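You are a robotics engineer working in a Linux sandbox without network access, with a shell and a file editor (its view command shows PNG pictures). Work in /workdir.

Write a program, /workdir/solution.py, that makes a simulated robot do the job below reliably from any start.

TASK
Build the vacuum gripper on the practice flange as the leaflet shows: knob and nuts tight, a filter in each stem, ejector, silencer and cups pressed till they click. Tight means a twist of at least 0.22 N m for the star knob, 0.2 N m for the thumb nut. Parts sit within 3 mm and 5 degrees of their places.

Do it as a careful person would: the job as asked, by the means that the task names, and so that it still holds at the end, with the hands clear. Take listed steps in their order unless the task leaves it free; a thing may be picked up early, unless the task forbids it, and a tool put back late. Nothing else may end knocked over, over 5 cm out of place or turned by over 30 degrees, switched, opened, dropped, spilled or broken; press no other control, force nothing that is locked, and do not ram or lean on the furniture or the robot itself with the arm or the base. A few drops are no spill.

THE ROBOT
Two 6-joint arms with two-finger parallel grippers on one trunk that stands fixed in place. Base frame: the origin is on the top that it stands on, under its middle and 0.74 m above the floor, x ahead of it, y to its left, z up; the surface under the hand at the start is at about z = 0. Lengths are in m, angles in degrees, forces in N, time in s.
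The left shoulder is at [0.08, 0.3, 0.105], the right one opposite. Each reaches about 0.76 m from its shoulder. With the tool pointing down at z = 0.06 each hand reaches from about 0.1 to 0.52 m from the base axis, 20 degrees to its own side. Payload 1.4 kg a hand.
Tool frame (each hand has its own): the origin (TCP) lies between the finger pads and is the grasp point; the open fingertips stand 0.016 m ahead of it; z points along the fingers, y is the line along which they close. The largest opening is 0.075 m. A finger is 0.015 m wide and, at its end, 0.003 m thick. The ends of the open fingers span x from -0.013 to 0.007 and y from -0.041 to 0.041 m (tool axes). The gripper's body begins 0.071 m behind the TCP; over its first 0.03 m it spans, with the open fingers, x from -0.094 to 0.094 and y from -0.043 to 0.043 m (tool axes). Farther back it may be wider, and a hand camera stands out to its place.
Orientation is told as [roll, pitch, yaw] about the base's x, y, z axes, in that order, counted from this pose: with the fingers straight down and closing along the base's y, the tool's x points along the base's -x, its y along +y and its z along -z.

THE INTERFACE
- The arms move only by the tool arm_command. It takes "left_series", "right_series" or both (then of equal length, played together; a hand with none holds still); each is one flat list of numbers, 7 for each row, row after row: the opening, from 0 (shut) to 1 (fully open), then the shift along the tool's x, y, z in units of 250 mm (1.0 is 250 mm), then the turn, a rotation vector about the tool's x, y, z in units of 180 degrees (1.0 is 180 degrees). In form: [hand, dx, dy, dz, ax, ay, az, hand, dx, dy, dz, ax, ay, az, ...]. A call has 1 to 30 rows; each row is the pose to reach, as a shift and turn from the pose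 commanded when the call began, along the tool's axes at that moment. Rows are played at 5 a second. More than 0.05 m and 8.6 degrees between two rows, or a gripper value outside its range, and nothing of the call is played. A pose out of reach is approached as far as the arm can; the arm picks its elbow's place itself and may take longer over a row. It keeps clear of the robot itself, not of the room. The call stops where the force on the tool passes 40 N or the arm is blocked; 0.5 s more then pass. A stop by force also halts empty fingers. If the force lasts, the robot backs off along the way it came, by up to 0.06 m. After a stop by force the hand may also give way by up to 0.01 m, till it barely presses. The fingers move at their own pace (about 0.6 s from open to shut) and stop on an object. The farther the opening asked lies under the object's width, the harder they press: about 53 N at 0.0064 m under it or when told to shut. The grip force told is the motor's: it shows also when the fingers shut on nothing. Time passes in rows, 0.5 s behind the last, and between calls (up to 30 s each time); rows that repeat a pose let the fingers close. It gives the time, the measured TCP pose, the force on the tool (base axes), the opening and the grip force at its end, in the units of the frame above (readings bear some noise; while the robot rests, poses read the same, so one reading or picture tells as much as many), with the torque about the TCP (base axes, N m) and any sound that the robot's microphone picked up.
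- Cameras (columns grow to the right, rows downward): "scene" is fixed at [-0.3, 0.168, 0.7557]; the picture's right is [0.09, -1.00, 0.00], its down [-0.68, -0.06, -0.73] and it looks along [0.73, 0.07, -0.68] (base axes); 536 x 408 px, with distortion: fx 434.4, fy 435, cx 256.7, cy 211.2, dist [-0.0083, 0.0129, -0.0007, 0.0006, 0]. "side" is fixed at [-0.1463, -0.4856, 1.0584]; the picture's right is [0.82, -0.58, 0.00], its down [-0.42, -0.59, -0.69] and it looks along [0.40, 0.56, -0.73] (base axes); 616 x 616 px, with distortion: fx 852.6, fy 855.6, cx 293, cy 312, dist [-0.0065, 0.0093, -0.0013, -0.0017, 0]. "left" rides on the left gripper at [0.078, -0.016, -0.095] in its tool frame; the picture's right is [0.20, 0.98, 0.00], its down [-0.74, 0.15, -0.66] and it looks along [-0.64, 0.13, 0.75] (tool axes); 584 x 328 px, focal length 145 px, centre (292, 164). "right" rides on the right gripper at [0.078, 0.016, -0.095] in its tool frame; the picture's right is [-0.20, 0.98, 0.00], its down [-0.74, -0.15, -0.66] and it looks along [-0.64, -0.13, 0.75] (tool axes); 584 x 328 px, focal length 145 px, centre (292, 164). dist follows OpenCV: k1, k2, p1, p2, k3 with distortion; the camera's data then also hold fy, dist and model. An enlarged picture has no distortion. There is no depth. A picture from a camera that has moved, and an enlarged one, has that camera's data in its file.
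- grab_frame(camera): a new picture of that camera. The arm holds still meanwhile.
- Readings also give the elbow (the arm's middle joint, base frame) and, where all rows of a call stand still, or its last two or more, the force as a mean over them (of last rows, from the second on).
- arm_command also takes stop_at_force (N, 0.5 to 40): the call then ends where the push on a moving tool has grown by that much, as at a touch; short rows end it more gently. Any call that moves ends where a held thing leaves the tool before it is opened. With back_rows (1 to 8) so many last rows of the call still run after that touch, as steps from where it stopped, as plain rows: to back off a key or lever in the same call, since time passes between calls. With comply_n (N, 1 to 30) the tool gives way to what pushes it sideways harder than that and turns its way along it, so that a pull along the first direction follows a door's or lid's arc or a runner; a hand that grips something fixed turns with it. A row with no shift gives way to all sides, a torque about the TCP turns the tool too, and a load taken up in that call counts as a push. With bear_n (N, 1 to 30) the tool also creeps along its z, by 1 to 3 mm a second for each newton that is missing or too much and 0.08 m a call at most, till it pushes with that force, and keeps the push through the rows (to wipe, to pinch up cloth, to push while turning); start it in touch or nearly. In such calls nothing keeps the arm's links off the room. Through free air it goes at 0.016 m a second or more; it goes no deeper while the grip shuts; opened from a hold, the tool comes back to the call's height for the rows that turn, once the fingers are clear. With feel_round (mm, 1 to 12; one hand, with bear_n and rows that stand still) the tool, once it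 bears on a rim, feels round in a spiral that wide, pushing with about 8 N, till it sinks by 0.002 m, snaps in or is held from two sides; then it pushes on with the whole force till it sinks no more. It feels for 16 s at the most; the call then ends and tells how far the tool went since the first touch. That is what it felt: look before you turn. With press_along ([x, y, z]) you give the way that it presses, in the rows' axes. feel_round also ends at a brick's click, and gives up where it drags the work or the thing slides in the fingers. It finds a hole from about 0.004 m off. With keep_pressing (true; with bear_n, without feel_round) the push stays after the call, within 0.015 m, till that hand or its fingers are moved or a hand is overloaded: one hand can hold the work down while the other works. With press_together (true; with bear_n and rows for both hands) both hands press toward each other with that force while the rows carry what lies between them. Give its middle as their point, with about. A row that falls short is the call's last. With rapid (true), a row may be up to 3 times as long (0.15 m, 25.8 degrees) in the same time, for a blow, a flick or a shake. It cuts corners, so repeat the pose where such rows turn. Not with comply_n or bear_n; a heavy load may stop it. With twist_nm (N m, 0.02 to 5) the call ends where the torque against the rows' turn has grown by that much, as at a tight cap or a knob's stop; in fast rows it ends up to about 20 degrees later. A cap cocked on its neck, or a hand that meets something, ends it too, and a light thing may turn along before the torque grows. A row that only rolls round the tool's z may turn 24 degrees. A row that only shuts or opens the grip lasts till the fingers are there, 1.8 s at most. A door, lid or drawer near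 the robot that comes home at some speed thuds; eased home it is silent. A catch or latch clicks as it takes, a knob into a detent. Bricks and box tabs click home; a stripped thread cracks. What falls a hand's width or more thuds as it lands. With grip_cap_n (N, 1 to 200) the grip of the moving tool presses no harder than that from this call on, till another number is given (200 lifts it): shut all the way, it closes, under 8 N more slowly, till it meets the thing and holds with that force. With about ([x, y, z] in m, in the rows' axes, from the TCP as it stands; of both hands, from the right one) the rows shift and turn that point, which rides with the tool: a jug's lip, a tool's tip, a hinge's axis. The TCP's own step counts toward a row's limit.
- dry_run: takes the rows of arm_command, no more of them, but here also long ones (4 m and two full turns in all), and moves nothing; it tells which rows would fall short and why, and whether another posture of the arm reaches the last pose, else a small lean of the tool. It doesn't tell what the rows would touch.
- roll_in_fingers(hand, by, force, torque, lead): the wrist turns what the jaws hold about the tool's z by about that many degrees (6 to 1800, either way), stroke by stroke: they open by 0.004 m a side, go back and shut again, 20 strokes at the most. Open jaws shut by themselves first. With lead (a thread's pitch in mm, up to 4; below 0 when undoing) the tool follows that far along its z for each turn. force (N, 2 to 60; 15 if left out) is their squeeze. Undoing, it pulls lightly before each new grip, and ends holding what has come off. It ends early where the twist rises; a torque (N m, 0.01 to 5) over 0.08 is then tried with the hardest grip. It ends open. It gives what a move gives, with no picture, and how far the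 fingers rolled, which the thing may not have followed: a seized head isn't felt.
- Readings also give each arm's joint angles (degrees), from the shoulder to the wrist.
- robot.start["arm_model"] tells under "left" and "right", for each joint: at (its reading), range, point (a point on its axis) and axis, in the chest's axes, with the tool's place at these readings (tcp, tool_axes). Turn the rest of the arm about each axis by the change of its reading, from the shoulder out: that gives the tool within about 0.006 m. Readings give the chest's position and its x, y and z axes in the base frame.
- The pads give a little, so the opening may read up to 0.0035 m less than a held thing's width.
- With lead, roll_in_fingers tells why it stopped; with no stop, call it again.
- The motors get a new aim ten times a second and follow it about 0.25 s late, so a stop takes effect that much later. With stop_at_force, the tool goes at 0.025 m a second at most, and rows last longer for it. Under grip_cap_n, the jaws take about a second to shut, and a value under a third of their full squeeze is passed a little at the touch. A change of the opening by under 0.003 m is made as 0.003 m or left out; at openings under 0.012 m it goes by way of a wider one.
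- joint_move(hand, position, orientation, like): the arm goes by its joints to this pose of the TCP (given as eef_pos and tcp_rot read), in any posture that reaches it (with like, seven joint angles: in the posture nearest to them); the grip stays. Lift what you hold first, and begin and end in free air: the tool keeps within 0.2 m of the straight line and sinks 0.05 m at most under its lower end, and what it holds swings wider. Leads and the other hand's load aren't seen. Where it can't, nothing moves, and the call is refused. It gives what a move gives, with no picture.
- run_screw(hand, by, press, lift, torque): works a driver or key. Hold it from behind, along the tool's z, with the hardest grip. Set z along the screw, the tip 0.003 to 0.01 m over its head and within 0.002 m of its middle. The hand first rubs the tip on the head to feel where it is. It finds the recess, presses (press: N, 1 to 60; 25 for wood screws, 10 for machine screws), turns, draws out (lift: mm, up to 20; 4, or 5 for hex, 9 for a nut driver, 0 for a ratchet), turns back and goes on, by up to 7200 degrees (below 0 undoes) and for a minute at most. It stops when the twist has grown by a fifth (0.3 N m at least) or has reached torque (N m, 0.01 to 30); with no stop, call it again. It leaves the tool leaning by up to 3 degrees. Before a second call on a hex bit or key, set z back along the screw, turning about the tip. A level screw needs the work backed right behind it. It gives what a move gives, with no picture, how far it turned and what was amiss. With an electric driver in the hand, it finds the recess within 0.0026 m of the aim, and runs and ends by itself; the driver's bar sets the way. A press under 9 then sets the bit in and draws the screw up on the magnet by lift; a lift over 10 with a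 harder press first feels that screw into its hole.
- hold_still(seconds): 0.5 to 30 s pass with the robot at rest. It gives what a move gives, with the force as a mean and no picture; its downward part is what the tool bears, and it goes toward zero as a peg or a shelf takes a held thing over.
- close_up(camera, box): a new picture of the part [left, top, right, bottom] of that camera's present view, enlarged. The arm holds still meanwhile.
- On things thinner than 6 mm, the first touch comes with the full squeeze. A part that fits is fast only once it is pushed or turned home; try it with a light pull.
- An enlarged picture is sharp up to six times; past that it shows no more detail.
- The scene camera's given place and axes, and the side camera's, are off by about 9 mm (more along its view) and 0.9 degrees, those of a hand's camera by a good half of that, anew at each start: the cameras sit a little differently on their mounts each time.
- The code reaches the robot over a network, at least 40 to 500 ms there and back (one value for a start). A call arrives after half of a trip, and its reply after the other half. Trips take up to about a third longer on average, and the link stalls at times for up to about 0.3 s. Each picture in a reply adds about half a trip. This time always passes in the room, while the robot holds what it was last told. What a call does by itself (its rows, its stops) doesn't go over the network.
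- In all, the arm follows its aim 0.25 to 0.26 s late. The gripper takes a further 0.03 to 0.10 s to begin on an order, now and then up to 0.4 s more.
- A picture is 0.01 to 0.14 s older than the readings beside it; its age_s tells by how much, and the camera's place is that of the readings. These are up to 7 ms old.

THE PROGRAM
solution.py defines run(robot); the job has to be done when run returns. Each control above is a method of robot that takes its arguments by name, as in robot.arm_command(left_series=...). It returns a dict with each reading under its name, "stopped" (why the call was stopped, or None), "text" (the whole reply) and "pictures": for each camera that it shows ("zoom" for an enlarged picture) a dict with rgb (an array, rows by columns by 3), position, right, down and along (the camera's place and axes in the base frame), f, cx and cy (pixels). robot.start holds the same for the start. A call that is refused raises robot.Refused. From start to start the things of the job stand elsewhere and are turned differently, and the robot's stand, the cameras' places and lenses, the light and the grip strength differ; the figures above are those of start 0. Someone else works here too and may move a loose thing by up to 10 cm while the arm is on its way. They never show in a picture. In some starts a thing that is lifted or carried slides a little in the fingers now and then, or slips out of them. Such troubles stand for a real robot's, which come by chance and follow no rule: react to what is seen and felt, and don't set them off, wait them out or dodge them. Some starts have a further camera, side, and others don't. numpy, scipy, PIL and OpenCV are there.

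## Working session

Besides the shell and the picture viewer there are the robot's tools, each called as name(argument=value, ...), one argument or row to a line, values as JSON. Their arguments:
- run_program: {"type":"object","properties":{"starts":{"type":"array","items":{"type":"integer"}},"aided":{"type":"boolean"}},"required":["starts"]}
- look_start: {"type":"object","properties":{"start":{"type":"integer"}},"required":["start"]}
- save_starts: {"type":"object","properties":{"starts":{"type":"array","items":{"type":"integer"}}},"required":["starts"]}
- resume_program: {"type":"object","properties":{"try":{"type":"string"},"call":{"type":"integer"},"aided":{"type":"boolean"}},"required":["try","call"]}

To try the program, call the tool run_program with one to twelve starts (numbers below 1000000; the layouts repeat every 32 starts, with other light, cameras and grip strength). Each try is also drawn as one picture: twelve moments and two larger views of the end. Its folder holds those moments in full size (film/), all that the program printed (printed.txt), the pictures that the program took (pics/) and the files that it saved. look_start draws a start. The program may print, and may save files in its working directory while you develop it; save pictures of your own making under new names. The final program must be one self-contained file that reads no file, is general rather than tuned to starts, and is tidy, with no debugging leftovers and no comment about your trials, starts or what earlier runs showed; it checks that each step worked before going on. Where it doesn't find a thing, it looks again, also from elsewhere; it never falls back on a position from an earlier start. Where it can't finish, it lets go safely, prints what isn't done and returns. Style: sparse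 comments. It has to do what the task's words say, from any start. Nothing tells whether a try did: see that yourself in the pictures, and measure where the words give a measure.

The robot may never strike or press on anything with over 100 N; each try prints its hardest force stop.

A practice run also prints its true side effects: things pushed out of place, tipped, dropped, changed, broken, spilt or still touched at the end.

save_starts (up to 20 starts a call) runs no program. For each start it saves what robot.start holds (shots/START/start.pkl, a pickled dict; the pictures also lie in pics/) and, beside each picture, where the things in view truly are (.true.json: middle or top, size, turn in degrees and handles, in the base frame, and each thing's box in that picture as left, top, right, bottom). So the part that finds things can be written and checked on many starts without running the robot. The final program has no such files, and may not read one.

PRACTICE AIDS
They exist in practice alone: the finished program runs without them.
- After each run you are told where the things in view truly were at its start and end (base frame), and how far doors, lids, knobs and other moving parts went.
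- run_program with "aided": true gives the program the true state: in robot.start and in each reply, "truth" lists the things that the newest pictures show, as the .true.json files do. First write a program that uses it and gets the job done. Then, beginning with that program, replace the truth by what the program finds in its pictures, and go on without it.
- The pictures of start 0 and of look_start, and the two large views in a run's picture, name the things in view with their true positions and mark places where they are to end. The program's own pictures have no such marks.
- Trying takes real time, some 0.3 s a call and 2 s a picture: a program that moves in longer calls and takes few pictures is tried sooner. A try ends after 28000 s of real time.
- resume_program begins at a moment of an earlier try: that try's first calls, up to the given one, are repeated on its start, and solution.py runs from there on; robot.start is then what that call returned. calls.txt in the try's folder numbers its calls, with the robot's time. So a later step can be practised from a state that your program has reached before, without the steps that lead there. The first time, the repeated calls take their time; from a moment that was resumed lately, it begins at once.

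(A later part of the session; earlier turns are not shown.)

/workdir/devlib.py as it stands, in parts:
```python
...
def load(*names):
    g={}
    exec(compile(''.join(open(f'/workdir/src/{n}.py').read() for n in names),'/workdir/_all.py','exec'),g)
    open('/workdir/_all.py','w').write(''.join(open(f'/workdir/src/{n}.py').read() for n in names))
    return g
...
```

```bash
cd /workdir && cat src/arm.py src/room.py src/dbg.py
```

```text
# ---------------------------------------------------------------- the arms and the cameras

OPENING = 0.075
SHAKE = np.radians([0.8, 0.8, -1.0, 1.0, 0.5, 0.5])
FRICTION = np.radians([0.2, 0.35, 0.35, 0.35, 0.2, 0.2])
FADE = [1.1, -1.0, 0.9, -0.8, 0.7, -0.6, 0.5, -0.35, 0.2, 0, 0]


class Trouble(Exception):
    pass


def tool_axes(heading, tilt):
    """Fingers closing level, leaning by tilt from straight down toward the heading."""
    return rz(heading) @ ry(-tilt) @ DOWN


def raised(T, height):
    return pose(T[:3, 3] + height * UP, T[:3, :3])


def between(A, B, share):
    return nudged(A, share * gap(A, B))


def gap(A, B):
    return np.r_[B[:3, 3] - A[:3, 3], rotvec(B[:3, :3] @ A[:3, :3].T)]


class Arm:
    def __init__(self, cell, hand):
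        self.cell, self.hand, self.grip, self.held = cell, hand, 1.0, None
        belief, start = cell.belief, cell.robot.start
        self.tool = Tool(hand, *self.reading(start))
        belief.add(self.tool, self.tool.first_spread())
        self.camera = belief.add(Camera(hand, start['pictures'][hand], self.tool), spread(3.5, 3.5, 0.5, 0.5))
        self.fingers = [belief.add(Thing(kind, np.eye(4), self.tool), spread(0.1)) for kind in ('finger+', 'finger-')]
        self.take(start)
        self.bias = np.zeros(6)
        self.resume()

    def reading(self, reply):
        h = self.hand
        read, told = pose(reply[h + '_eef_pos'], rpy_to_R(reply[h + '_tcp_rot'])), joints_of(h, reply[h + '_joint angles'])
        q = inverse(h, read)
        return read, q if q is not None and np.abs(q - told).max() < 0.01 else told

    def take(self, reply):
        h = self.hand
        self.cell.belief.moved(self.tool, *self.reading(reply))
        self.width, self.squeeze = reply[h + '_gripper_width'], reply[h + '_gripper_force']
        self.force, self.torque = np.array(reply[h + '_wrist_force']), np.array(reply[h + '_wrist_torque'])
        for finger, sign in zip(self.fingers, (1, -1)):
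            finger.local[1, 3] = sign * self.width / 2

    @property
    def T(self):
        return self.tool.T

    def bodies(self):
        return [f.body() for f in self.fingers] + [Body('palm', self.T)]

    def joints(self, T):
        q = self.tool.joints_for(T)
        if q is None:
            raise Trouble('a pose lies out of reach')
        return q

    def play(self, path, width=None, **options):
        """Commands a row for each joint vector (more where they lie far apart); tells why it stopped, if it did."""
        if width is not None:
            self.grip = min(1.0, width / OPENING)
        rows = []
        for q in path:
            rows += [self.aim + (q - self.aim) * s for s in shares(self.hand, self.aim + self.bias, q + self.bias)]
            self.aim = q
        for k in range(0, len(rows), 30):
            back, series = inv(self.command), []
            for q in rows[k:k + 30]:
                self.command = forward(self.hand, q + self.bias)
                D = back @ self.command
                series += [self.grip, *(D[:3, 3] / 0.25), *(rotvec(D[:3, :3]) / math.pi)]
            reply = self.cell.call('arm_command', **{self.hand + '_series': [round(float(v), 6) for v in series]}, **options)
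            stopped = reply['stopped'] or reply.get(self.hand + ' hand out of reach, approached as far as the arm can')
            if stopped:
                self.resume()
                return stopped
        return None

    def resume(self):
        """The robot has taken its measured pose for the commanded one."""
        self.command, self.aim = self.tool.read, self.tool.q - self.bias

    def line(self, T, step=0.012, ease=1.0, **options):
        """A straight move, each joint led by as much as its friction holds it back."""
        start, goal = self.tool.model(self.aim), self.joints(T)
        d = gap(start, T)
        n = max(1, math.ceil(max(np.linalg.norm(d[:3]) / step, np.linalg.norm(d[3:]) / 0.1)))
        lead = ease * FRICTION * np.tanh((goal - self.tool.q) / FRICTION)
        stopped = self.play([self.joints(between(start, T, k / n)) + lead for k in (*range(1, n + 1), n, n)], **options)
        return stopped

    def settle(self, T, within=0.0007, tries=3):
        """Goes to a near pose with a fading shake, which leaves the joints in the middle of their friction."""
        for _ in range(tries):
            q = self.joints(T)
            self.play([q + a * SHAKE for a in FADE])
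            miss = 0.7 * np.clip(q - self.tool.q, -0.03, 0.03)
            self.bias, self.aim = self.bias + miss, self.aim - miss
            if np.linalg.norm(gap(self.T, T)[:3] * [1, 1, 0.5]) < within:
                break

    def sweep(self, path):
        return self.play([*path, path[-1], path[-1]])

    def set_width(self, width, **options):
        return self.play([self.aim], width, **options)


def shares(hand, a, b):
    """Shares of the way between two joint vectors that keep each row within the robot's limits."""
    n = 8 if np.abs(a - b).max() > 0.1 else 1
    probes = [forward(hand, a + (b - a) * k / n) for k in range(n + 1)]
    steps = np.array([gap(A, B) for A, B in zip(probes, probes[1:])])
    n = max(1, math.ceil(n * max(np.linalg.norm(steps[:, :3], axis=1).max() / 0.04, np.linalg.norm(steps[:, 3:], axis=1).max() / 0.135)))
    return np.arange(1, n + 1) / n


class Cell:
    """The robot, and what it believes about itself and the things around it."""

    def __init__(self, robot):
        self.robot, self.belief, self.things = robot, Belief(), []
        pictures = robot.start['pictures']
        self.arms = [Arm(self, hand) for hand in SIDE]
        self.fixed = [self.belief.add(Camera(name, pictures[name]), spread(6, 6, 0.6, 0.6)) for name in ('side', 'scene') if name in pictures]

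    def call(self, name, **arguments):
        reply = getattr(self.robot, name)(**arguments)
        if 'left_eef_pos' in reply:
            for arm in self.arms:
                arm.take(reply)
        return reply

    def add(self, kind, local, parent, doubt):
        self.things.append(self.belief.add(Thing(kind, local, parent), doubt))
        return self.things[-1]

    def view(self, camera, picture):
        view = View(picture, camera.lens.white)
        if camera.parent:
            self.belief.moved(camera.parent, view.T @ inv(camera.mount), camera.parent.q)
        view.camera, view.T = camera, camera.T
        return view

    def snap(self, camera, points=None, most=6):
        if points is None:
            view = self.view(camera, self.call('grab_frame', camera=camera.name)['pictures'][camera.name])
        else:
            view = self.view(camera, self.call('close_up', camera=camera.name, box=camera.box(points, most))['pictures']['zoom'])
        return view

    def fit(self, view, things):
        others = [t.body() for t in self.things if t not in things]
        for arm in self.arms:
            others += [f.body() for f in arm.fingers if f not in things] + [Body('palm', arm.T)]
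        return self.belief.fit(view, things, others)

    def in_view(self, view):
        def shows(thing):
            C = apply(inv(view.T) @ thing.T, [s.centre for s in thing.shape.solids])
            return ((C[:, 2] > 0.03) & view.free(view.pixels(C), -40)).any()
        return [t for t in self.things if shows(t)]


# ---------------------------------------------------------------- room for the arm

def balls(a, b, radius, n):
    return np.linspace([*a, radius], [*b, radius], n)


def finger_balls():
    z, x0, x1, y0, y1 = np.array(FINGER, float).T
    out = []
    for at in (11, 5, -2, -10, -18, -28, -38, -52):
        a, b, inner, outer = (np.interp(at, z, side) for side in (x0, x1, y0, y1))
        r = (outer - inner) / 2
        out.append(balls((a + r, inner + r, at), (b - r, inner + r, at), r, math.ceil((b - a) / (r + 5))))
    return np.vstack(out) * MM


FINGER_BALLS = finger_balls()
PALM_BALLS = np.vstack([balls((x, -32, -76), (x, 32, -76), 18, 4) for x in (-6, -31, -57, -82)]
                       + [balls((-44, 0, -105), (-44, 0, -150), 34, 3), [(-85, 0, -102, 22)]]) * MM


def hand_balls(hand, width):
    """The hand as balls (x, y, z, radius) in the tool frame; the fingers' come first."""
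    camera = (78, -16 * SIDE[hand], -95)
    finger = FINGER_BALLS + [0, width / 2, 0, 0]
    return np.vstack([finger, finger * [1, -1, 1, 1], PALM_BALLS, balls((-15, 0, -135), camera, 10, 7) * MM, np.array([*camera, 20]) * MM])


def link_balls(hand, q):
    """Balls for the column and upper arm, and for the forearm and wrist."""
    base, shoulder, elbow, wrist, cross, _ = chain(hand, q)[0]
    crook = elbow + rz(q[0]) @ ry(q[1] + q[2]) @ [-0.06, 0, 0]
    return (np.vstack([balls(base * [1, 1, 0.3], base, 0.048, 3), balls(shoulder, elbow, 0.038, 7)]),
            np.vstack([balls(elbow, crook, 0.052, 2), balls(crook, wrist, 0.036, 6), balls(wrist, cross, 0.044, 3),
                       [[*(wrist + rz(q[0]) @ ry(q[1:4].sum()) @ [-0.045, 0, 0.065]), 0.035]]]))


MAST = np.vstack([balls((0, 0, 0.01), (0, 0, 0.06), 0.05, 2), balls((0, 0, 0.1), (0, 0, 0.7), 0.03, 20)])


def placed(T, local):
    return np.column_stack([apply(T, local[:, :3]), local[:, 3]])


import pickle, sys, types, os, time, traceback
np.set_printoptions(precision=2, suppress=True, linewidth=200)
LOG, NOTES = [], open('notes.txt', 'w')


def note(*a):
    print(f'[{SPY.n}]', *a, file=NOTES, flush=True)


class Spy:
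    def __init__(self, robot):
        self.robot, self.n, self.start, self.Refused, self.truth = robot, 0, robot.start, robot.Refused, {}
        self.text = open('texts.txt', 'w')

    def __getattr__(self, name):
        def call(**a):
            r = getattr(self.robot, name)(**a)
            self.n += 1
            slim = {k: v for k, v in r.items() if k != 'pictures'}
            slim['pictures'] = {c: dict(p, rgb=cv2.imencode('.png', p['rgb'])[1]) for c, p in (r.get('pictures') or {}).items()}
            LOG.append((self.n, name, a, slim))
            if r.get('truth'): self.truth = r['truth']
            lines = [l for l in r['text'].split('\n') if not l.startswith(('left_', 'right_', 'chest', 'clock', 'truth'))]
            print(self.n, r.get('clock'), name, {k: v for k, v in a.items() if 'series' not in k}, r['stopped'], ' | '.join(lines)[:600], file=self.text, flush=True)
            return r
        return call


def fake_module():
    m = sys.modules.setdefault(Cell.__module__, types.ModuleType(Cell.__module__))
    for k, v in list(globals().items()):
        if isinstance(v, type) and v.__module__ == Cell.__module__ and not hasattr(m, k): setattr(m, k, v)


class Dump(pickle.Pickler):
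    def persistent_id(self, o):
        if isinstance(o, Spy): return ('spy', '')
        if isinstance(o, Shape): return ('shape', [k for k, v in SHAPES.items() if v is o][0])
        if isinstance(o, type) and globals().get(o.__name__) is o and o.__module__ == Cell.__module__: return ('class', o.__name__)


class Load(pickle.Unpickler):
    def persistent_load(self, p):
        return SPY if p[0] == 'spy' else SHAPES[p[1]] if p[0] == 'shape' else globals()[p[1]]


def checkpoint(state, name):
    for c in state['cell'].belief.nodes:
        if isinstance(c, Camera): c.lens.rgb = c.lens.image = c.lens.blocked = None; c.lens.slopes = {}
    with open(f'ck_{SPY.n}.pkl', 'wb') as f: Dump(f).dump(state)
    note('checkpoint', name)


def restore(run, n):
    SPY.n = n
    return Load(open(f'/workdir/runs/{run}/ck_{n}.pkl', 'rb')).load()


def draw(fit, name=''):
    os.makedirs('fits', exist_ok=True)
    im = cv2.resize(fit.view.rgb[:, :, ::-1].copy(), None, fx=1.5, fy=1.5, interpolation=cv2.INTER_CUBIC)
    uv = fit.samples()[0]
    for u, f in zip(uv, getattr(fit, 'found', np.zeros(len(uv), bool))):
        cv2.circle(im, tuple(int(x) for x in np.round(((u + 0.5) * 1.5 - 0.5) * 16)), 10, (0, 255, 255) if f else (255, 0, 255), -1, cv2.LINE_AA, 4)
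    cv2.putText(im, f'{SPY.n} {name}', (4, 16), 0, 0.55, (0, 0, 255), 1)
    k = 0
    while os.path.exists(f'fits/{SPY.n:04d}_{k}.jpg'): k += 1
    cv2.imwrite(f'fits/{SPY.n:04d}_{k}.jpg', im)


def show(T):
    return f'{np.round(T[:3, 3] * 1e3, 1)} {np.round(np.degrees(Rotation.from_matrix(T[:3, :3]).as_euler("xyz")), 1)}'


def run(robot):
    global SPY
    SPY = Spy(robot)
    t0 = time.time()
    try:
        main(SPY)
    except Exception:
        print(traceback.format_exc()[-1500:])
    finally:
        pickle.dump(LOG, open('log.pkl', 'wb'))
        print('calls', SPY.n, 'real', round(time.time() - t0))
```

```bash
cd /workdir && cat src/x0.py; cat devlib.py cal.py replay.py
```

```text
def lv(x, y, z, yaw=0):
    return pose([x, y, z], rz(math.radians(yaw)))


def world0(cell):
    W = {'cell': cell}
    def add(n, k, T, parent=None, s=spread(3, 0, 0, 2)):
        W[n] = cell.add(k, T, parent, s); return W[n]
    add('frame', 'frame', lv(0.612, 0.511, 0, -167)); add('flange', 'flange', lv(0.451, 0.260, 0, -135))
    add('rest', 'rest', lv(0.7785, 0.4105, 0, -47)); add('k1', 'keeper', lv(0.754, 0.437, 0.012, -47)); add('k2', 'keeper', lv(0.803, 0.384, 0.012, -47))
    add('knob', 'knob', lv(0.214, 0.264, 0)); add('nut', 'nut', lv(0.1735, 0.217, 0))
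    for i, c in enumerate([(0.334, 0.231), (0.301, 0.128), (0.226, 0.064), (0.169, -0.046)]): add(f'cup{i}', 'cup', lv(*c, 0))
    tr = add('tray', 'tray', lv(0.3885, 0.038, 0, -120)); s = spread(0.4)
    for i in range(4):
        add(f'stem{i}', 'stem', lv(-0.096 + 0.048 * i, 0.025, 0.014), tr, s); add(f'filter{i}', 'filter', lv(-0.096 + 0.048 * i, -0.025, 0.004), tr, s)
    add('sil', 'silencer', lv(0.096, -0.025, 0.014), tr, s); add('ej', 'ejector', lv(0.096, 0.025, 0.014), tr, s)
    return W


def around(p, r):
    return p + r * np.vstack([np.eye(3), -np.eye(3)])


def look(cell, cam, p=None, r=0.05, things=None, name=''):
    v = cell.snap(cam, None if p is None else around(p, r))
    th = things or [t for t in cell.in_view(v) if t.kind != 'rest' and (cam.parent is None or np.linalg.norm(t.p - cam.p) < 0.4)]
    if not th: return
    f = cell.fit(v, th)
    sup = (f.support * f.count).sum() / max(1, f.count.sum())
    draw(f, name)
    if sup > 0.45: cell.belief.accept(f)
    note('look', name, cam.name, [(t.kind, round(float(s), 2), int(c)) for t, s, c in zip(th, f.support, f.count)][:5], 'x2 %.1f' % (f.x @ f.x))
    return v


def at(arm, p, tilt, psi=0):
    a = math.atan2(p[1] - foot(arm.hand)[1], p[0] - foot(arm.hand)[0])
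    return pose(p, tool_axes(a + math.radians(psi), math.radians(tilt)))


def travel(arm, T):
    arm.sweep([arm.joints(T)])


def hold(heading, tilt, floor, along=0.0):
    """tool pose in the part's frame"""
    R = tool_axes(heading, tilt)
    p = -0.012 * R[:, 2] + along * np.array([math.cos(heading), math.sin(heading), 0])
    p[2] = floor + 0.016 * math.cos(tilt) + 0.007 * math.sin(tilt)
    return pose(p, R)


def grab(arm, part, **o):
    cell = arm.cell
    arm.set_width(0, **o)
    L = inv(arm.T) @ part.T
    z = unit(L[:3, 2] * [1, 0, 1])
    if part.kind in ('frame', 'keeper'):
        k = 1 if part.kind == 'frame' else 0
        a = np.array([0, np.sign(L[1, k]), 0.0])
        R = np.array([np.cross(a, z), a, z] if k else [a, np.cross(z, a), z]).T
    else:
        R = np.array([np.cross([0, 1, 0], z), [0, 1, 0], z]).T
    L = pose(L[:3, 3] * [1, 0, 1], R)
    S = np.zeros((6, 7)); S[:, :6] = np.diag([0.0012, 0.0003, 0.0012, *np.radians([0.5, 0.1, 0.5])])
    w = np.array([0, math.radians(1.5), 0]); S[:, 6] = np.r_[np.cross(w, L[:3, 3] - [0, 0, 0.008]), w]
    cell.belief.attach(part, arm.tool, L, S)
    arm.held = part
    note('grabbed', part.kind, 'width', arm.width, 'force', arm.squeeze, show(L))


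def truth(name):
    th = SPY.truth['things'] if isinstance(SPY.truth, dict) and 'things' in SPY.truth else SPY.truth
    return [(t['centre'], t['yaw'], t['tilt'], t['foot_top_z']) for t in th if t['name'] == name and t['centre'][2] > 0.05]


def room(arm, T):
    q = arm.tool.joints_for(T)
    return -90 if q is None else math.degrees(min((q - LOW).min(), (HIGH - q).min(), q[2] - math.radians(35)))


def above(arm, T, h):
    T = raised(T, h)
    d = unit((foot(arm.hand) - T[:3, 3]) * [1, 1, 0])
    for k in range(30):
        U = pose(T[:3, 3] + 0.005 * k * d, T[:3, :3])
        if room(arm, U) > 3: return U
    raise Trouble('no room')


def down(arm):
    return [round(float(v), 4) for v in -arm.T[2, :3]]


def feel(arm, bear, width, rows=3, **o):
    if width: o['feel_round'] = width
    r = arm.play([arm.tool.read] * rows, bear_n=bear, press_along=down(arm), **o)
    note('feel', r['clock'], r['stopped'], arm.force, [l for l in r['text'].split('\n') if not l.startswith(('left', 'right', 'chest', 'clock'))])
    return r


def carry(arm, T, z=0.15):
    """lift, move, lower"""
    def high(T):
        return above(arm, T, max(0, z - T[2, 3]))
    a, b = arm.T, T
    way = [high(a) if a[2, 3] < z else a, high(b)]
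    arm.sweep([arm.joints(between(a, way[0], 0.5)), arm.joints(way[0]), arm.joints(way[1]), arm.joints(between(way[1], b, 0.5)), arm.joints(b)])


def heading_at(arm, p, psi=0):
    d = p - foot(arm.hand)
    return math.atan2(d[1], d[0]) + math.radians(psi)


def yaw_of(T):
    return math.atan2(T[1, 0], T[0, 0])


def pick(arm, part, G, width, r=0.05, lift=0.03, **o):
    cell = arm.cell
    arm.grip = min(1, width / OPENING)
    carry(arm, above(arm, part.T @ G, 0.045))
    look(cell, arm.camera, part.p, r + 0.03)
    arm.line(above(arm, part.T @ G, 0.025)); look(cell, arm.camera, part.p, r)
    arm.line(part.T @ G); arm.settle(part.T @ G, 0.001, 2); look(cell, arm.camera, part.p, r)
    note('gap', gap(arm.T, part.T @ G)[:3] * 1e3, arm.force)
    grab(arm, part, **o); look(cell, arm.camera, part.p, r)
    arm.line(raised(arm.T, 0.015), 0.005); note('lifted', arm.force, arm.width)
    arm.line(above(arm, arm.T, lift)); look(cell, arm.camera, part.p, r); note(show(part.local))


def seat_pose(arm, part, base, local, heading=None):
    S = base.T @ local
    if heading is not None:
        y = -part.local[1, :3] if False else part.local[1, :3]
        S = pose(S[:3, 3], rz(heading + math.pi / 2 - math.atan2(y[1], y[0])))
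    return S @ inv(part.local)


def insert(arm, part, base, local, entry, heading=None, r=0.05, over=0.008, name=None, tries=6):
    cell = arm.cell
    G = lambda h, d=(0, 0): pose([d[0], d[1], h]) @ seat_pose(arm, part, base, local, heading)
    rel = lambda: inv(base.T @ local) @ part.T
    carry(arm, G(entry + 0.025))
    look(cell, arm.camera, part.p, r + 0.04)
    arm.line(G(entry + 0.008))
    for k in range(tries):
        arm.settle(G(entry + 0.006), 0.001, 1)
        look(cell, arm.camera, part.p, r)
        if part.kind == 'frame':
            for c in cell.fixed: look(cell, c, part.p, 0.12, [part, base])
        arm.settle(G(entry + 0.005), 0.0007, 2)
        a = show(rel())
        arm.line(G(entry - 0.010), 0.0025)
        note('try', a, '->', show(rel()), arm.force)
        if rel()[2, 3] < entry - 0.004: break
        arm.line(G(entry + 0.007))
    for h in np.arange(entry - 0.016, -over - 0.0059, -0.006):
        arm.line(G(h), 0.003); note('push %.0f' % (h * 1e3), show(rel()), arm.force, arm.torque)
    look(cell, arm.camera, part.p, r); note(show(rel()), name and truth(name))
    return G


def release(arm, part, base, local, width, name=None, r=0.05):
    cell = arm.cell
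    arm.line(raised(arm.T, -0.002))
    now = inv(base.T) @ part.T
    arm.set_width(width)
    cell.belief.attach(part, base, local if part.kind in ('frame', 'keeper') else pose(local[:3, 3]), spread(0.5, 3, 0.7, 1))
    arm.held = None
    arm.line(above(arm, arm.T, 0.03))
    look(cell, arm.camera, part.p, r + 0.02); note('released', show(inv(local) @ part.local), name and truth(name))


def brief(r):
    return [l for l in r['text'].split('\n') if not l.startswith(('left_', 'right_', 'chest', 'clock', 'truth', 'left joints', 'right joints'))]


def twist_of(arm, p):
    return float((arm.torque + np.cross(arm.T[:3, 3] - p, arm.force))[2])


def tilt_for(arm, places, floor, psi=0, least=10):
    for t in range(least, 55, 3):
        if all(room(arm, pose(p + h * UP) @ hold(heading_at(arm, p, psi), math.radians(t), floor)) > 3 for p in places for h in (0, 0.04)): return math.radians(t)


def move_round(W, part, base, local, entry, floor, width, name, over=0.004, psi0=0, psi1=0, least=10, **o):
    L = W['cell'].arms[0]
    dest = (base.T @ local)[:3, 3]
    t = tilt_for(L, [part.p, dest], floor, psi1, least); note('tilt', math.degrees(t))
    pick(L, part, hold(heading_at(L, part.p, psi0) - yaw_of(part.T), t, floor), width, 0.04, **o)
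    checkpoint(W, 'held')
    insert(L, part, base, local, entry, heading_at(L, dest, psi1), 0.045, over, name)
    release(L, part, base, local, width, name, 0.04)
    checkpoint(W, 'placed')


def hook_pose(arm, tip, roll, least=25):
    for t in range(least, 70):
        R = tool_axes(heading_at(arm, tip), math.radians(t)) @ rz(math.radians(roll))
        T = pose(tip - R @ [0.002, 0, 0.012], R)
        if room(arm, T) > 1: return T, t
    raise Trouble('too far')


def ktruth():
    th = SPY.truth['things'] if isinstance(SPY.truth, dict) and 'things' in SPY.truth else SPY.truth
    return [(t['centre'], t['yaw'], t['tilt']) for t in th if t['name'] == 'keeper plate']


def drag(W, kp, to, roll):
    cell = W['cell']; L = cell.arms[0]; cam = L.camera
    def hole():
        return min((apply(kp.T, [0, s * 0.05, 0]) for s in (-1, 1)), key=lambda p: np.linalg.norm(p - foot('left')))
    out = lambda: unit((hole() - foot('left')) * [1, 1, 0])
    L.grip = 0.03 / OPENING
    T, t = hook_pose(L, hole() + 0.05 * UP - 0.04 * out(), roll); note('tilt', t)
    carry(L, T, 0.17); look(cell, cam, kp.p, 0.12)
    for c in cell.fixed: look(cell, c, kp.p, 0.12)
    L.set_width(0)
    T, t = hook_pose(L, hole() + 0.008 * out() + 0.025 * UP, roll); note('tilt', t)
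    A = lambda: hook_pose(L, hole() + 0.004 * out() - 0.001 * UP, roll, t)[0]
    L.line(raised(A(), 0.025)); L.settle(raised(A(), 0.022), 0.001, 1); look(cell, cam, hole(), 0.06)
    L.settle(raised(A(), 0.018), 0.001, 2); note('gap', gap(L.T, raised(A(), 0.018))[:3] * 1e3, np.degrees(L.tool.q))
    L.line(A(), 0.004); note('gap', gap(L.T, A())[:3] * 1e3, L.force, ktruth())
    cell.snap(cam, around(hole(), 0.06)); cell.snap(cell.fixed[0], around(hole(), 0.12))
    checkpoint(W, 'hooked')
    a = hole() + 0.004 * out() - 0.001 * UP
    d = np.r_[to, 0] - a * [1, 1, 0]; n = np.linalg.norm(d); dip = 0
    for s in np.arange(0.02, n + 0.0199, 0.02):
        p = a + d * min(s, n) / n; p[2] = max(0.0005, a[2] - s * 0.35)
        st = L.line(hook_pose(L, p - dip * UP, roll, t - int(s * 100))[0], 0.007)
        tip = apply(L.T, [0.002, 0, 0.012]); dip = np.clip(dip + 0.6 * (tip[2] - p[2]), 0, 0.006)
        if s % 0.06 < 0.021: cell.snap(cell.fixed[0], around(p, 0.14))
        note('drag', st, p * 1e3, tip * 1e3, L.force, ktruth())
    L.line(raised(L.T, 0.04))
    u = unit(d)
    cell.belief.attach(kp, None, pose(p * [1, 1, 0] - 0.058 * u, rz(math.atan2(u[1], u[0]) + math.pi / 2)), spread(8, 0, 0, 12))


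def put_keeper(W, kp, s):
    cell = W['cell']; L = cell.arms[0]; cam = L.camera; fr = W['frame']
    cell.snap(cell.fixed[0])
    c, yaw, _ = min([k for k in ktruth() if k[0][2] < 0.006], key=lambda k: np.linalg.norm(k[0] - kp.p))
    cell.belief.attach(kp, None, lv(c[0], c[1], 0, yaw), spread(2, 0, 0, 2))
    h = yaw_of(kp.T) + math.pi / 2; way = math.pi / 2
    if math.cos(h - heading_at(L, kp.p)) < 0: way = -way
    pick(L, kp, hold(way, math.radians(24), 0.001), 0.05, 0.075)
    checkpoint(W, 'keeper held')
    local = pose([s * 0.087, 0, 0.020], rz(0 if way > 0 else math.pi))
    insert(L, kp, fr, local, 0.036, None, 0.08, 0.004, 'keeper plate')
    release(L, kp, fr, local, 0.046, 'keeper plate', 0.07)
    checkpoint(W, 'keeper on')


STIFF = np.array([80, 80, 80, 10, 10, 10.0])


def press(arm, part, base, local, forces, T=None):
    rel = lambda: inv(base.T @ local) @ part.T
    q0 = arm.tool.q.copy(); at = part.p
    pts, ax, _ = chain(arm.hand, q0)
    per = -turns(ax, at - pts)[2] / STIFF
    for F in forces:
        st = arm.play([q0 + F * per] * 3); r = LOG[-1][3]
        note('press %.0f' % F, st, show(rel()), arm.force, arm.torque, arm.width, r.get('heard'))
        if st or r.get('heard'): break
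    look(arm.cell, arm.camera, part.p, 0.045); note(show(rel()))
    arm.play([q0 + 0.5 * F * per, q0, q0]); note(show(rel()), arm.force)
import sys, pickle, json, glob, cv2, numpy as np
sys.path.insert(0,'/workdir/src')
from kin import *
from mont import mont
np.set_printoptions(precision=4,suppress=True,linewidth=200)
def camT(p):
    R=np.array([p['right'],p['down'],p['along']],float).T
    u,s,v=np.linalg.svd(R)
    return pose(p['position'],u@v)
def proj(p,T,X):
    c=apply(inv(T),X); x=c[...,:2]/c[...,2:]
    if 'dist' in p:
        k1,k2,p1,p2,k3=p['dist']; r2=(x**2).sum(-1,keepdims=True); a,b=x[...,:1],x[...,1:]
        x=x*(1+k1*r2+k2*r2*r2)+np.concatenate([2*p1*a*b+p2*(r2+2*a*a),p1*(r2+2*b*b)+2*p2*a*b],-1)
    return x*[p['f'],p.get('fy',p['f'])]+[p['cx'],p['cy']]
def rect(p,T,O,half,res=0.0002,grid=0.01):
    xs=np.arange(-half[0],half[0],res); ys=np.arange(half[1],-half[1],-res)
    X,Y=np.meshgrid(xs,ys); P=apply(O,np.stack([X,Y,0*X],-1)); u=proj(p,T,P).astype(np.float32)
    im=cv2.remap(p['rgb'][:,:,::-1].copy(),u[...,0],u[...,1],cv2.INTER_CUBIC)
    if grid:
        for x in np.arange(-30,31)*grid:
            for y in np.arange(-30,31)*grid:
                cv2.circle(im,(int(round((x+half[0])/res)),int(round((half[1]-y)/res))),1 if x or y else 3,(0,255,255) if x and y else (0,0,255),-1)
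    return im
def true_cam(start,cam):
    from scipy.optimize import least_squares
    st=pickle.load(open(f'/workdir/shots/{start}/start.pkl','rb')); p=st['pictures'][cam]; T0=camT(p)
    th=[t for t in json.load(open(f'/workdir/shots/{start}/pics/000_{cam}.true.json'))['things'] if 'box' in t]
    def pts(t):
        a=np.linspace(0,2*np.pi,40); c=np.array(t['centre']); z0,z1=t['foot_top_z']
        prof={'filter':[(0.0055,0.015),(0.0055,z1)],'cup stem':[(0.014,0.014),(0.014,0.018),(0.010,z1)],'star knob':[(0.0175,0),(0.0175,z1)],'suction cup':[(0.0135,0),(0.0205,z1)]}.get(t['name'])
        if t['name']=='keeper plate':
            return apply(pose(c,rz(np.radians(t['yaw']))),[(i*0.016,j*0.067,k*0.004) for i in(-1,1) for j in(-1,1) for k in(-1,1)])
        if prof: return np.concatenate([np.stack([c[0]+r*np.cos(a),c[1]+r*np.sin(a),z+0*a],1) for r,z in prof])
    def res(x):
        T=T0@pose(x[:3],rot(x[3:])); r=[]
        for t in th:
            P=pts(t)
            if P is None: continue
            u=proj(p,T,P); r+=list(np.r_[u.min(0),u.max(0)]-np.array(t['box']))
        return np.r_[r,x[:3]/0.01,x[3:]/0.05]
    o=least_squares(res,np.zeros(6),loss='cauchy',f_scale=1.0)
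    return T0@pose(o.x[:3],rot(o.x[3:])),o.x,np.median(np.abs(o.fun))
def load(*names):
    g={}
    exec(compile(''.join(open(f'/workdir/src/{n}.py').read() for n in names),'/workdir/_all.py','exec'),g)
    open('/workdir/_all.py','w').write(''.join(open(f'/workdir/src/{n}.py').read() for n in names))
    return g
def draw(fit,scale=2,crop=None):
    v=fit.view; im=cv2.resize(v.rgb[:,:,::-1].copy(),None,fx=scale,fy=scale,interpolation=cv2.INTER_CUBIC)
    uv,normal,cues,J,whose=fit.samples(); found=getattr(fit,'found',np.zeros(len(uv),bool))
    for u,f in zip(uv,found):
        cv2.circle(im,tuple(int(x) for x in np.round(((u+0.5)*scale-0.5)*16)),12,(0,255,255) if f else (255,0,255),-1,cv2.LINE_AA,4)
    if crop and len(uv):
        c=((uv.min(0)+uv.max(0))/2*scale).astype(int); x0=max(0,min(c[0]-crop[0]//2,im.shape[1]-crop[0])); y0=max(0,min(c[1]-crop[1]//2,im.shape[0]-crop[1]))
        im=im[y0:y0+crop[1],x0:x0+crop[0]]
    return im
from devlib import *
import io
g=load('kin','shapes','vision','world','arm')
globals().update(g)
class Load(pickle.Unpickler):
    def persistent_load(self,p): return None if p[0]=='spy' else SHAPES[p[1]] if p[0]=='shape' else g[p[1]]
def ck(run,n): return Load(open(f'/workdir/runs/{run}/ck_{n}.pkl','rb')).load()
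def log(run):
    out={}
    for n,name,a,r in pickle.load(open(f'/workdir/runs/{run}/log.pkl','rb')):
        out[n]=(name,a,r)
    return out
def pic(r):
    p=list(r['pictures'].values())[0]; return dict(p,rgb=cv2.imdecode(p['rgb'],1))
"""Replays a run offline and dumps each fit's picture and bodies."""
import sys, os, pickle, cv2, numpy as np, types
run=sys.argv[1]; d=f'/workdir/runs/{run}'
LOG=pickle.load(open(d+'/log.pkl','rb'))
class Fake:
    Refused=RuntimeError
    def __init__(s):
        s.k=0; n=int(run.split('start')[1]); s.start=pickle.load(open(f'/workdir/shots/{n%32}/start.pkl','rb'))
    def __getattr__(s,name):
        def call(**a):
            n,nm,aa,r=LOG[s.k]; s.k+=1
            assert nm==name,(n,nm,name)
            return dict(r,pictures={c:dict(p,rgb=cv2.imdecode(p['rgb'],1)) for c,p in r['pictures'].items()})
        return call
os.makedirs('/tmp/rp/'+run,exist_ok=True); os.chdir('/tmp/rp/'+run)
m=types.ModuleType('solution'); sys.modules['solution']=m; g=m.__dict__
exec(compile(open(d+'/solution.py').read(),'s','exec'),g)
out=[]
def draw(fit,name=''):
    v=fit.view
    out.append(dict(run=run,n=g['SPY'].n,cam=v.camera.name,png=cv2.imencode('.png',v.rgb)[1],f=v.f,c=v.c,T=v.T,white=v.white,
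        bodies=[(b.kind,b.T,float(s),int(c)) for b,s,c in zip(fit.bodies,fit.support,fit.count)],others=[(b.kind,b.T) for b in fit.scene[len(fit.bodies):]]))
g['draw']=draw; g['checkpoint']=lambda *a:None
g['run'](Fake())
os.makedirs('/workdir/dumps',exist_ok=True); pickle.dump(out,open(f'/workdir/dumps/{run}.pkl','wb')); print(run,len(out))
```

```bash
cd /workdir && cat src/e1.py src/e2.py src/e3.py src/e4.py; cat lay.py; cat mont.py; ls runs | tail -20; ls dumps; nproc; free -g
```

```text
def main(robot):
    cell = Cell(robot); W = world0(cell); L = cell.arms[0]; cam = L.camera
    travel(L, at(L, (0.3, 0.45, 0.12), 0))
    for w in (0.075, 0.05):
        L.set_width(w); look(cell, cam, np.array(apply(L.T, [-0.01, 0, 0])), 0.055, L.fingers, 'fingers')
    L.set_width(0.075)
    for c in cell.fixed: look(cell, c)
    travel(L, at(L, (0.36, 0.3, 0.15), 20)); look(cell, cam); look(cell, cam, W['flange'].p, 0.1)
    travel(L, at(L, (0.45, 0.26, 0.125), 35, 50)); look(cell, cam); look(cell, cam, W['flange'].p + 0.03 * UP, 0.07)
    fr = W['frame']; fl = W['flange']
    pick(L, fr, hold(math.pi, math.radians(37), 0.003), 0.075, 0.08)
    checkpoint(W, 'frame held')
    insert(L, fr, fl, pose([0, 0, 0.04]), 0.032, None, 0.09, name='gripper frame')
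    release(L, fr, fl, pose([0, 0, 0.04]), 0.07, 'gripper frame', 0.09)
    checkpoint(W, 'frame on')
    kn = W['knob']
    pick(L, kn, hold(heading_at(L, kn.p) - yaw_of(kn.T), 0, 0.003), 0.055, 0.04)
    checkpoint(W, 'knob held')
    insert(L, kn, fr, pose([0, 0, 0.016]), 0.016, heading_at(L, fr.p, 60), 0.06, -0.004, 'star knob', 1)
    checkpoint(W, 'knob on')


def main(robot):
    lay = pickle.load(open('/workdir/lay.pkl', 'rb'))
    n = int(os.getcwd().split('start')[-1]) % 32
    note(os.getcwd(), time.time())
    cell = Cell(robot); L = cell.arms[1 if n == 6 else 0]
    fl = cell.add('flange', lay[n]['flange'], None, spread(4, 0, 0, 2))
    for tilt, psi, h in ((20, 0, 0.14), (20, 70, 0.10), (20, -70, 0.10), (35, 0, 0.09), (10, 0, 0.10)):
        T = at(L, fl.p + h * UP, tilt, psi); T = pose(T[:3, 3] + 0.02 * unit(T[:3, 0] * [-1, -1, 0]), T[:3, :3])
        if room(L, T) < 1: continue
        travel(L, T); look(cell, L.camera, fl.p + 0.03 * UP, 0.07, [fl])
    travel(L, at(L, foot(L.hand) + [0.05, 0.22 * SIDE[L.hand], 0.15], 20))
    for c in cell.fixed: look(cell, c, fl.p + 0.03 * UP, 0.07, [fl])
    note(show(fl.T), show(lay[n]['flange']), time.time())


def main(robot):
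    cell = Cell(robot); L = cell.arms[0]
    rng = np.random.default_rng(0)
    for p, tilt, psi in (((0.43, 0.36, 0.11), 15, 0), ((0.53, 0.4, 0.11), 30, 0), ((0.45, 0.33, 0.11), 35, 50)):
        travel(L, at(L, p, tilt, psi)); L.settle(at(L, p, tilt, psi), 0, 2); note('bias', np.degrees(L.bias))
        for mode in ('plain', 'lead', 'shake', 'lead2'):
            E = []
            for k in range(5):
                T = at(L, np.array(p) + rng.uniform(-2, 2, 3) * MM, tilt, psi)
                L.settle(T, 0, 1); e0 = gap(T, L.T)[:3]
                G = raised(T, -0.008)
                if mode == 'shake':
                    L.play([L.joints(raised(T, -0.001 * i)) + 0.55 * (-1) ** i * SHAKE for i in range(1, 9)] + [L.joints(G) + a * SHAKE for a in (-0.35, 0.2, 0, 0)])
                else:
                    L.line(G, 0.002, {'plain': 0, 'lead': 1, 'lead2': 1.6}[mode])
                E.append(np.r_[e0 * 1e3, gap(G, L.T)[:3] * 1e3, np.degrees(L.tool.q - L.joints(G))])
            E = np.array(E); note(mode, 'mean', E.mean(0), 'sd', E.std(0, ddof=1)[:6])


def main(robot):
    W = restore('009_start0', 70); cell = W['cell']; L = cell.arms[0]; cam = L.camera; fr = W['frame']
    rel = lambda: show(inv(W['flange'].T) @ fr.T)
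    seat = lambda h, x=0, y=0: W['flange'].T @ pose([x * MM, y * MM, 0.040 + h]) @ inv(fr.local)
    L.line(seat(0.05)); note(rel(), L.force)
    for x, y in [(1.5, -1), (2.5, -1), (1.5, -2), (2.5, -2), (3.5, -1), (2.5, 0), (1.5, 0), (0.5, -1), (0.5, -2), (1.5, -3), (2.5, -3), (3.5, -2)]:
        for _ in range(2):
            L.settle(seat(0.037, x, y)); d = gap(L.T, seat(0.037, x, y))
            if np.linalg.norm(d[:2]) < 0.0008 and abs(d[2]) < 0.002: break
        a = rel(); s = L.tool.read
        L.play([raised(s, -0.002 * k) for k in (1, 2, 3, 4, 5, 6, 7, 8, 8, 8)])
        note(x, y, a, '->', rel(), L.force)
        s = L.tool.read
        L.play([raised(s, 0.004 * k) for k in (1, 2, 3, 4, 4, 4)])
import json, glob, pickle, numpy as np
import cv2
M=np.full((4*420,8*300,3),255,np.uint8)
names=set()
for s in range(32):
    th={}
    for f in glob.glob(f'shots/{s}/pics/*.true.json'):
        for t in json.load(open(f))['things']:
            th[(t['name'],tuple(t['centre']))]=t
            names.add((t['name'],tuple(t['size']),tuple(t.get('foot_top_z',()))))
    st=pickle.load(open(f'shots/{s}/start.pkl','rb'))
    fr=[t for t in th.values() if t['name']=='gripper frame']
    kp=[t for t in th.values() if t['name']=='keeper plate']
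    sm=[t for t in th.values() if t['name']=='cup stem']
    kn=[t for t in th.values() if t['name']=='star knob']
    print(s,list(st['pictures']),'L',st['left_eef_pos'],'R',st['right_eef_pos'],'fr',[(t['centre'][:2],t['yaw']) for t in fr],'kp',[(t['centre'][:2],t['yaw']) for t in kp],'stem',sm[0]['centre'][:2],sm[0]['yaw'],'kn',[t['centre'][:2] for t in kn])
    r,c=divmod(s,8)
    def px(p): return (int(c*300+150-p[1]*220),int(r*420+330-p[0]*220))
    for t in th.values():
        col={'gripper frame':(255,0,0),'keeper plate':(0,0,0),'cup stem':(128,128,128),'filter':(200,200,0),'star knob':(0,0,0),'suction cup':(0,160,0)}.get(t['name'],(0,0,255))
        a=np.radians(t['yaw']);R=np.array([[np.cos(a),-np.sin(a)],[np.sin(a),np.cos(a)]])
        pts=[px(np.array(t['centre'][:2])+R@np.array([i*t['size'][0]/2,j*t['size'][1]/2])) for i,j in((1,1),(1,-1),(-1,-1),(-1,1))]
        cv2.polylines(M,[np.array(pts)],True,col,1)
    for y in(0.3,-0.3):
        cv2.circle(M,px((0.06,y)),5,(0,0,255),-1)
    cv2.circle(M,px((0.0,0)),5,(0,0,0),-1)
    cv2.putText(M,str(s),(c*300+5,r*420+20),0,0.7,(0,0,0),2)
    cv2.rectangle(M,(c*300,r*420),(c*300+300,r*420+420),(200,200,200))
cv2.imwrite('v/a.png',M)
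for n in sorted(names): print(n)
import sys, cv2, numpy as np
def mont(files, out, cols=2, scale=1.0, label=True):
    ims=[cv2.imread(f) if isinstance(f,str) else f for f in files]
    ims=[cv2.resize(i,None,fx=scale,fy=scale,interpolation=cv2.INTER_CUBIC if scale>1 else cv2.INTER_AREA) for i in ims]
    h=max(i.shape[0] for i in ims); w=max(i.shape[1] for i in ims)
    rows=(len(ims)+cols-1)//cols
    M=np.zeros((rows*h,cols*w,3),np.uint8)
    for k,i in enumerate(ims):
        r,c=divmod(k,cols)
        M[r*h:r*h+i.shape[0],c*w:c*w+i.shape[1]]=i
        if label and isinstance(files[k],str):
            cv2.putText(M,files[k].replace('/pics/','/')[-26:],(c*w+3,r*h+12),cv2.FONT_HERSHEY_SIMPLEX,0.4,(0,0,255),1)
    cv2.imwrite(out,M)
if __name__=='__main__':
    mont(sys.argv[4:],sys.argv[1],int(sys.argv[2]),float(sys.argv[3]))
024_start0
025_start0
026_start0
027_start0
028_start0
029_start0
030_start0
031_start0
032_start0
033_start0
034_start0
035_start0
036_start0
037_start0
038_start0
038_start1
038_start21
038_start3
038_start6
038_start9
020_start0.pkl
021_start0.pkl
022_start0.pkl
023_start0.pkl
024_start0.pkl
025_start0.pkl
026_start0.pkl
027_start0.pkl
028_start0.pkl
029_start0.pkl
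030_start0.pkl
031_start0.pkl
032_start0.pkl
033_start0.pkl
034_start0.pkl
035_start0.pkl
038_start0.pkl
038_start1.pkl
038_start21.pkl
038_start3.pkl
038_start6.pkl
038_start9.pkl
2
               total        used        free      shared  buff/cache   available
Mem:               3           0           3           0           0           3
Swap:              0           0           0
```

View /workdir/start0/pics/000_side.png

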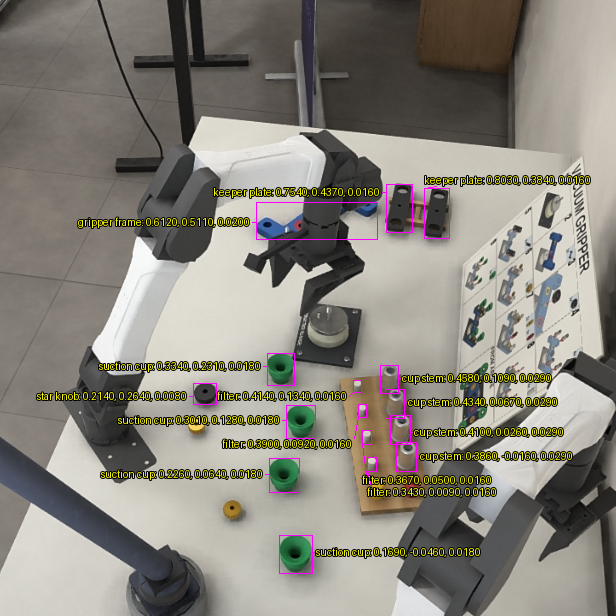

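View /workdir/start0/pics/000_scene.png

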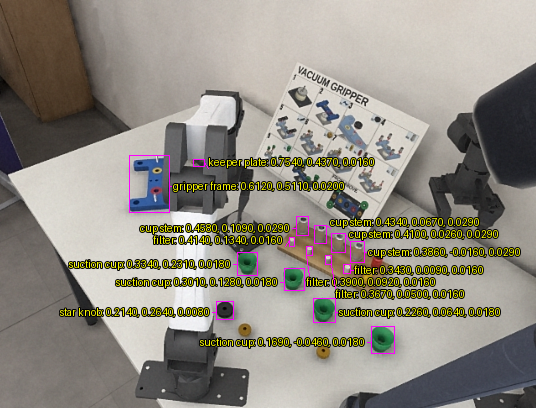

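```bash
cd /workdir && python3 - <<'E'
import pickle, numpy as np
np.set_printoptions(precision=3,suppress=True,linewidth=200)
L=pickle.load(open('lay.pkl','rb'))
print(type(L), L[0].keys())
print(L[0]['things'][:3] if isinstance(L[0]['things'],list) else list(L[0]['things'].items())[:3])
print(L[0]['cams'])
E
rm -f v/*.png; python3 mont.py v/a.png 4 0.75 $(for s in 1 2 3 4 5 6 7 8 9 10 21 23; do echo shots/$s/pics/000_side.png; done)
```

```text
<class 'dict'> dict_keys(['things', 'flange', 'cams'])
[{'name': 'gripper frame', 'centre': [0.612, 0.511, 0.02], 'size': [0.208, 0.136, 0.04], 'yaw': -167.0, 'tilt': 0, 'foot_top_z': [0.0, 0.04], 'box': [368, 192, 411, 211]}, {'name': 'cup stem', 'centre': [0.458, 0.109, 0.029], 'size': [0.028, 0.028, 0.05], 'yaw': -120.0, 'tilt': 0, 'foot_top_z': [0.004, 0.054], 'box': [114, 131, 162, 163]}, {'name': 'filter', 'centre': [0.414, 0.134, 0.016], 'size': [0.012, 0.012, 0.024], 'yaw': -120.0, 'tilt': 0, 'foot_top_z': [0.004, 0.028], 'box': [147, 106, 168, 121]}]
{'side': array([[ 0.819, -0.411,  0.401, -0.154],
       [-0.574, -0.592,  0.566, -0.493],
       [ 0.005, -0.693, -0.72 ,  1.057],
       [ 0.   ,  0.   ,  0.   ,  1.   ]]), 'scene': array([[ 0.091, -0.667,  0.74 , -0.303],
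       [-0.996, -0.076,  0.054,  0.165],
       [ 0.02 , -0.741, -0.671,  0.758],
       [ 0.   ,  0.   ,  0.   ,  1.   ]])}
```

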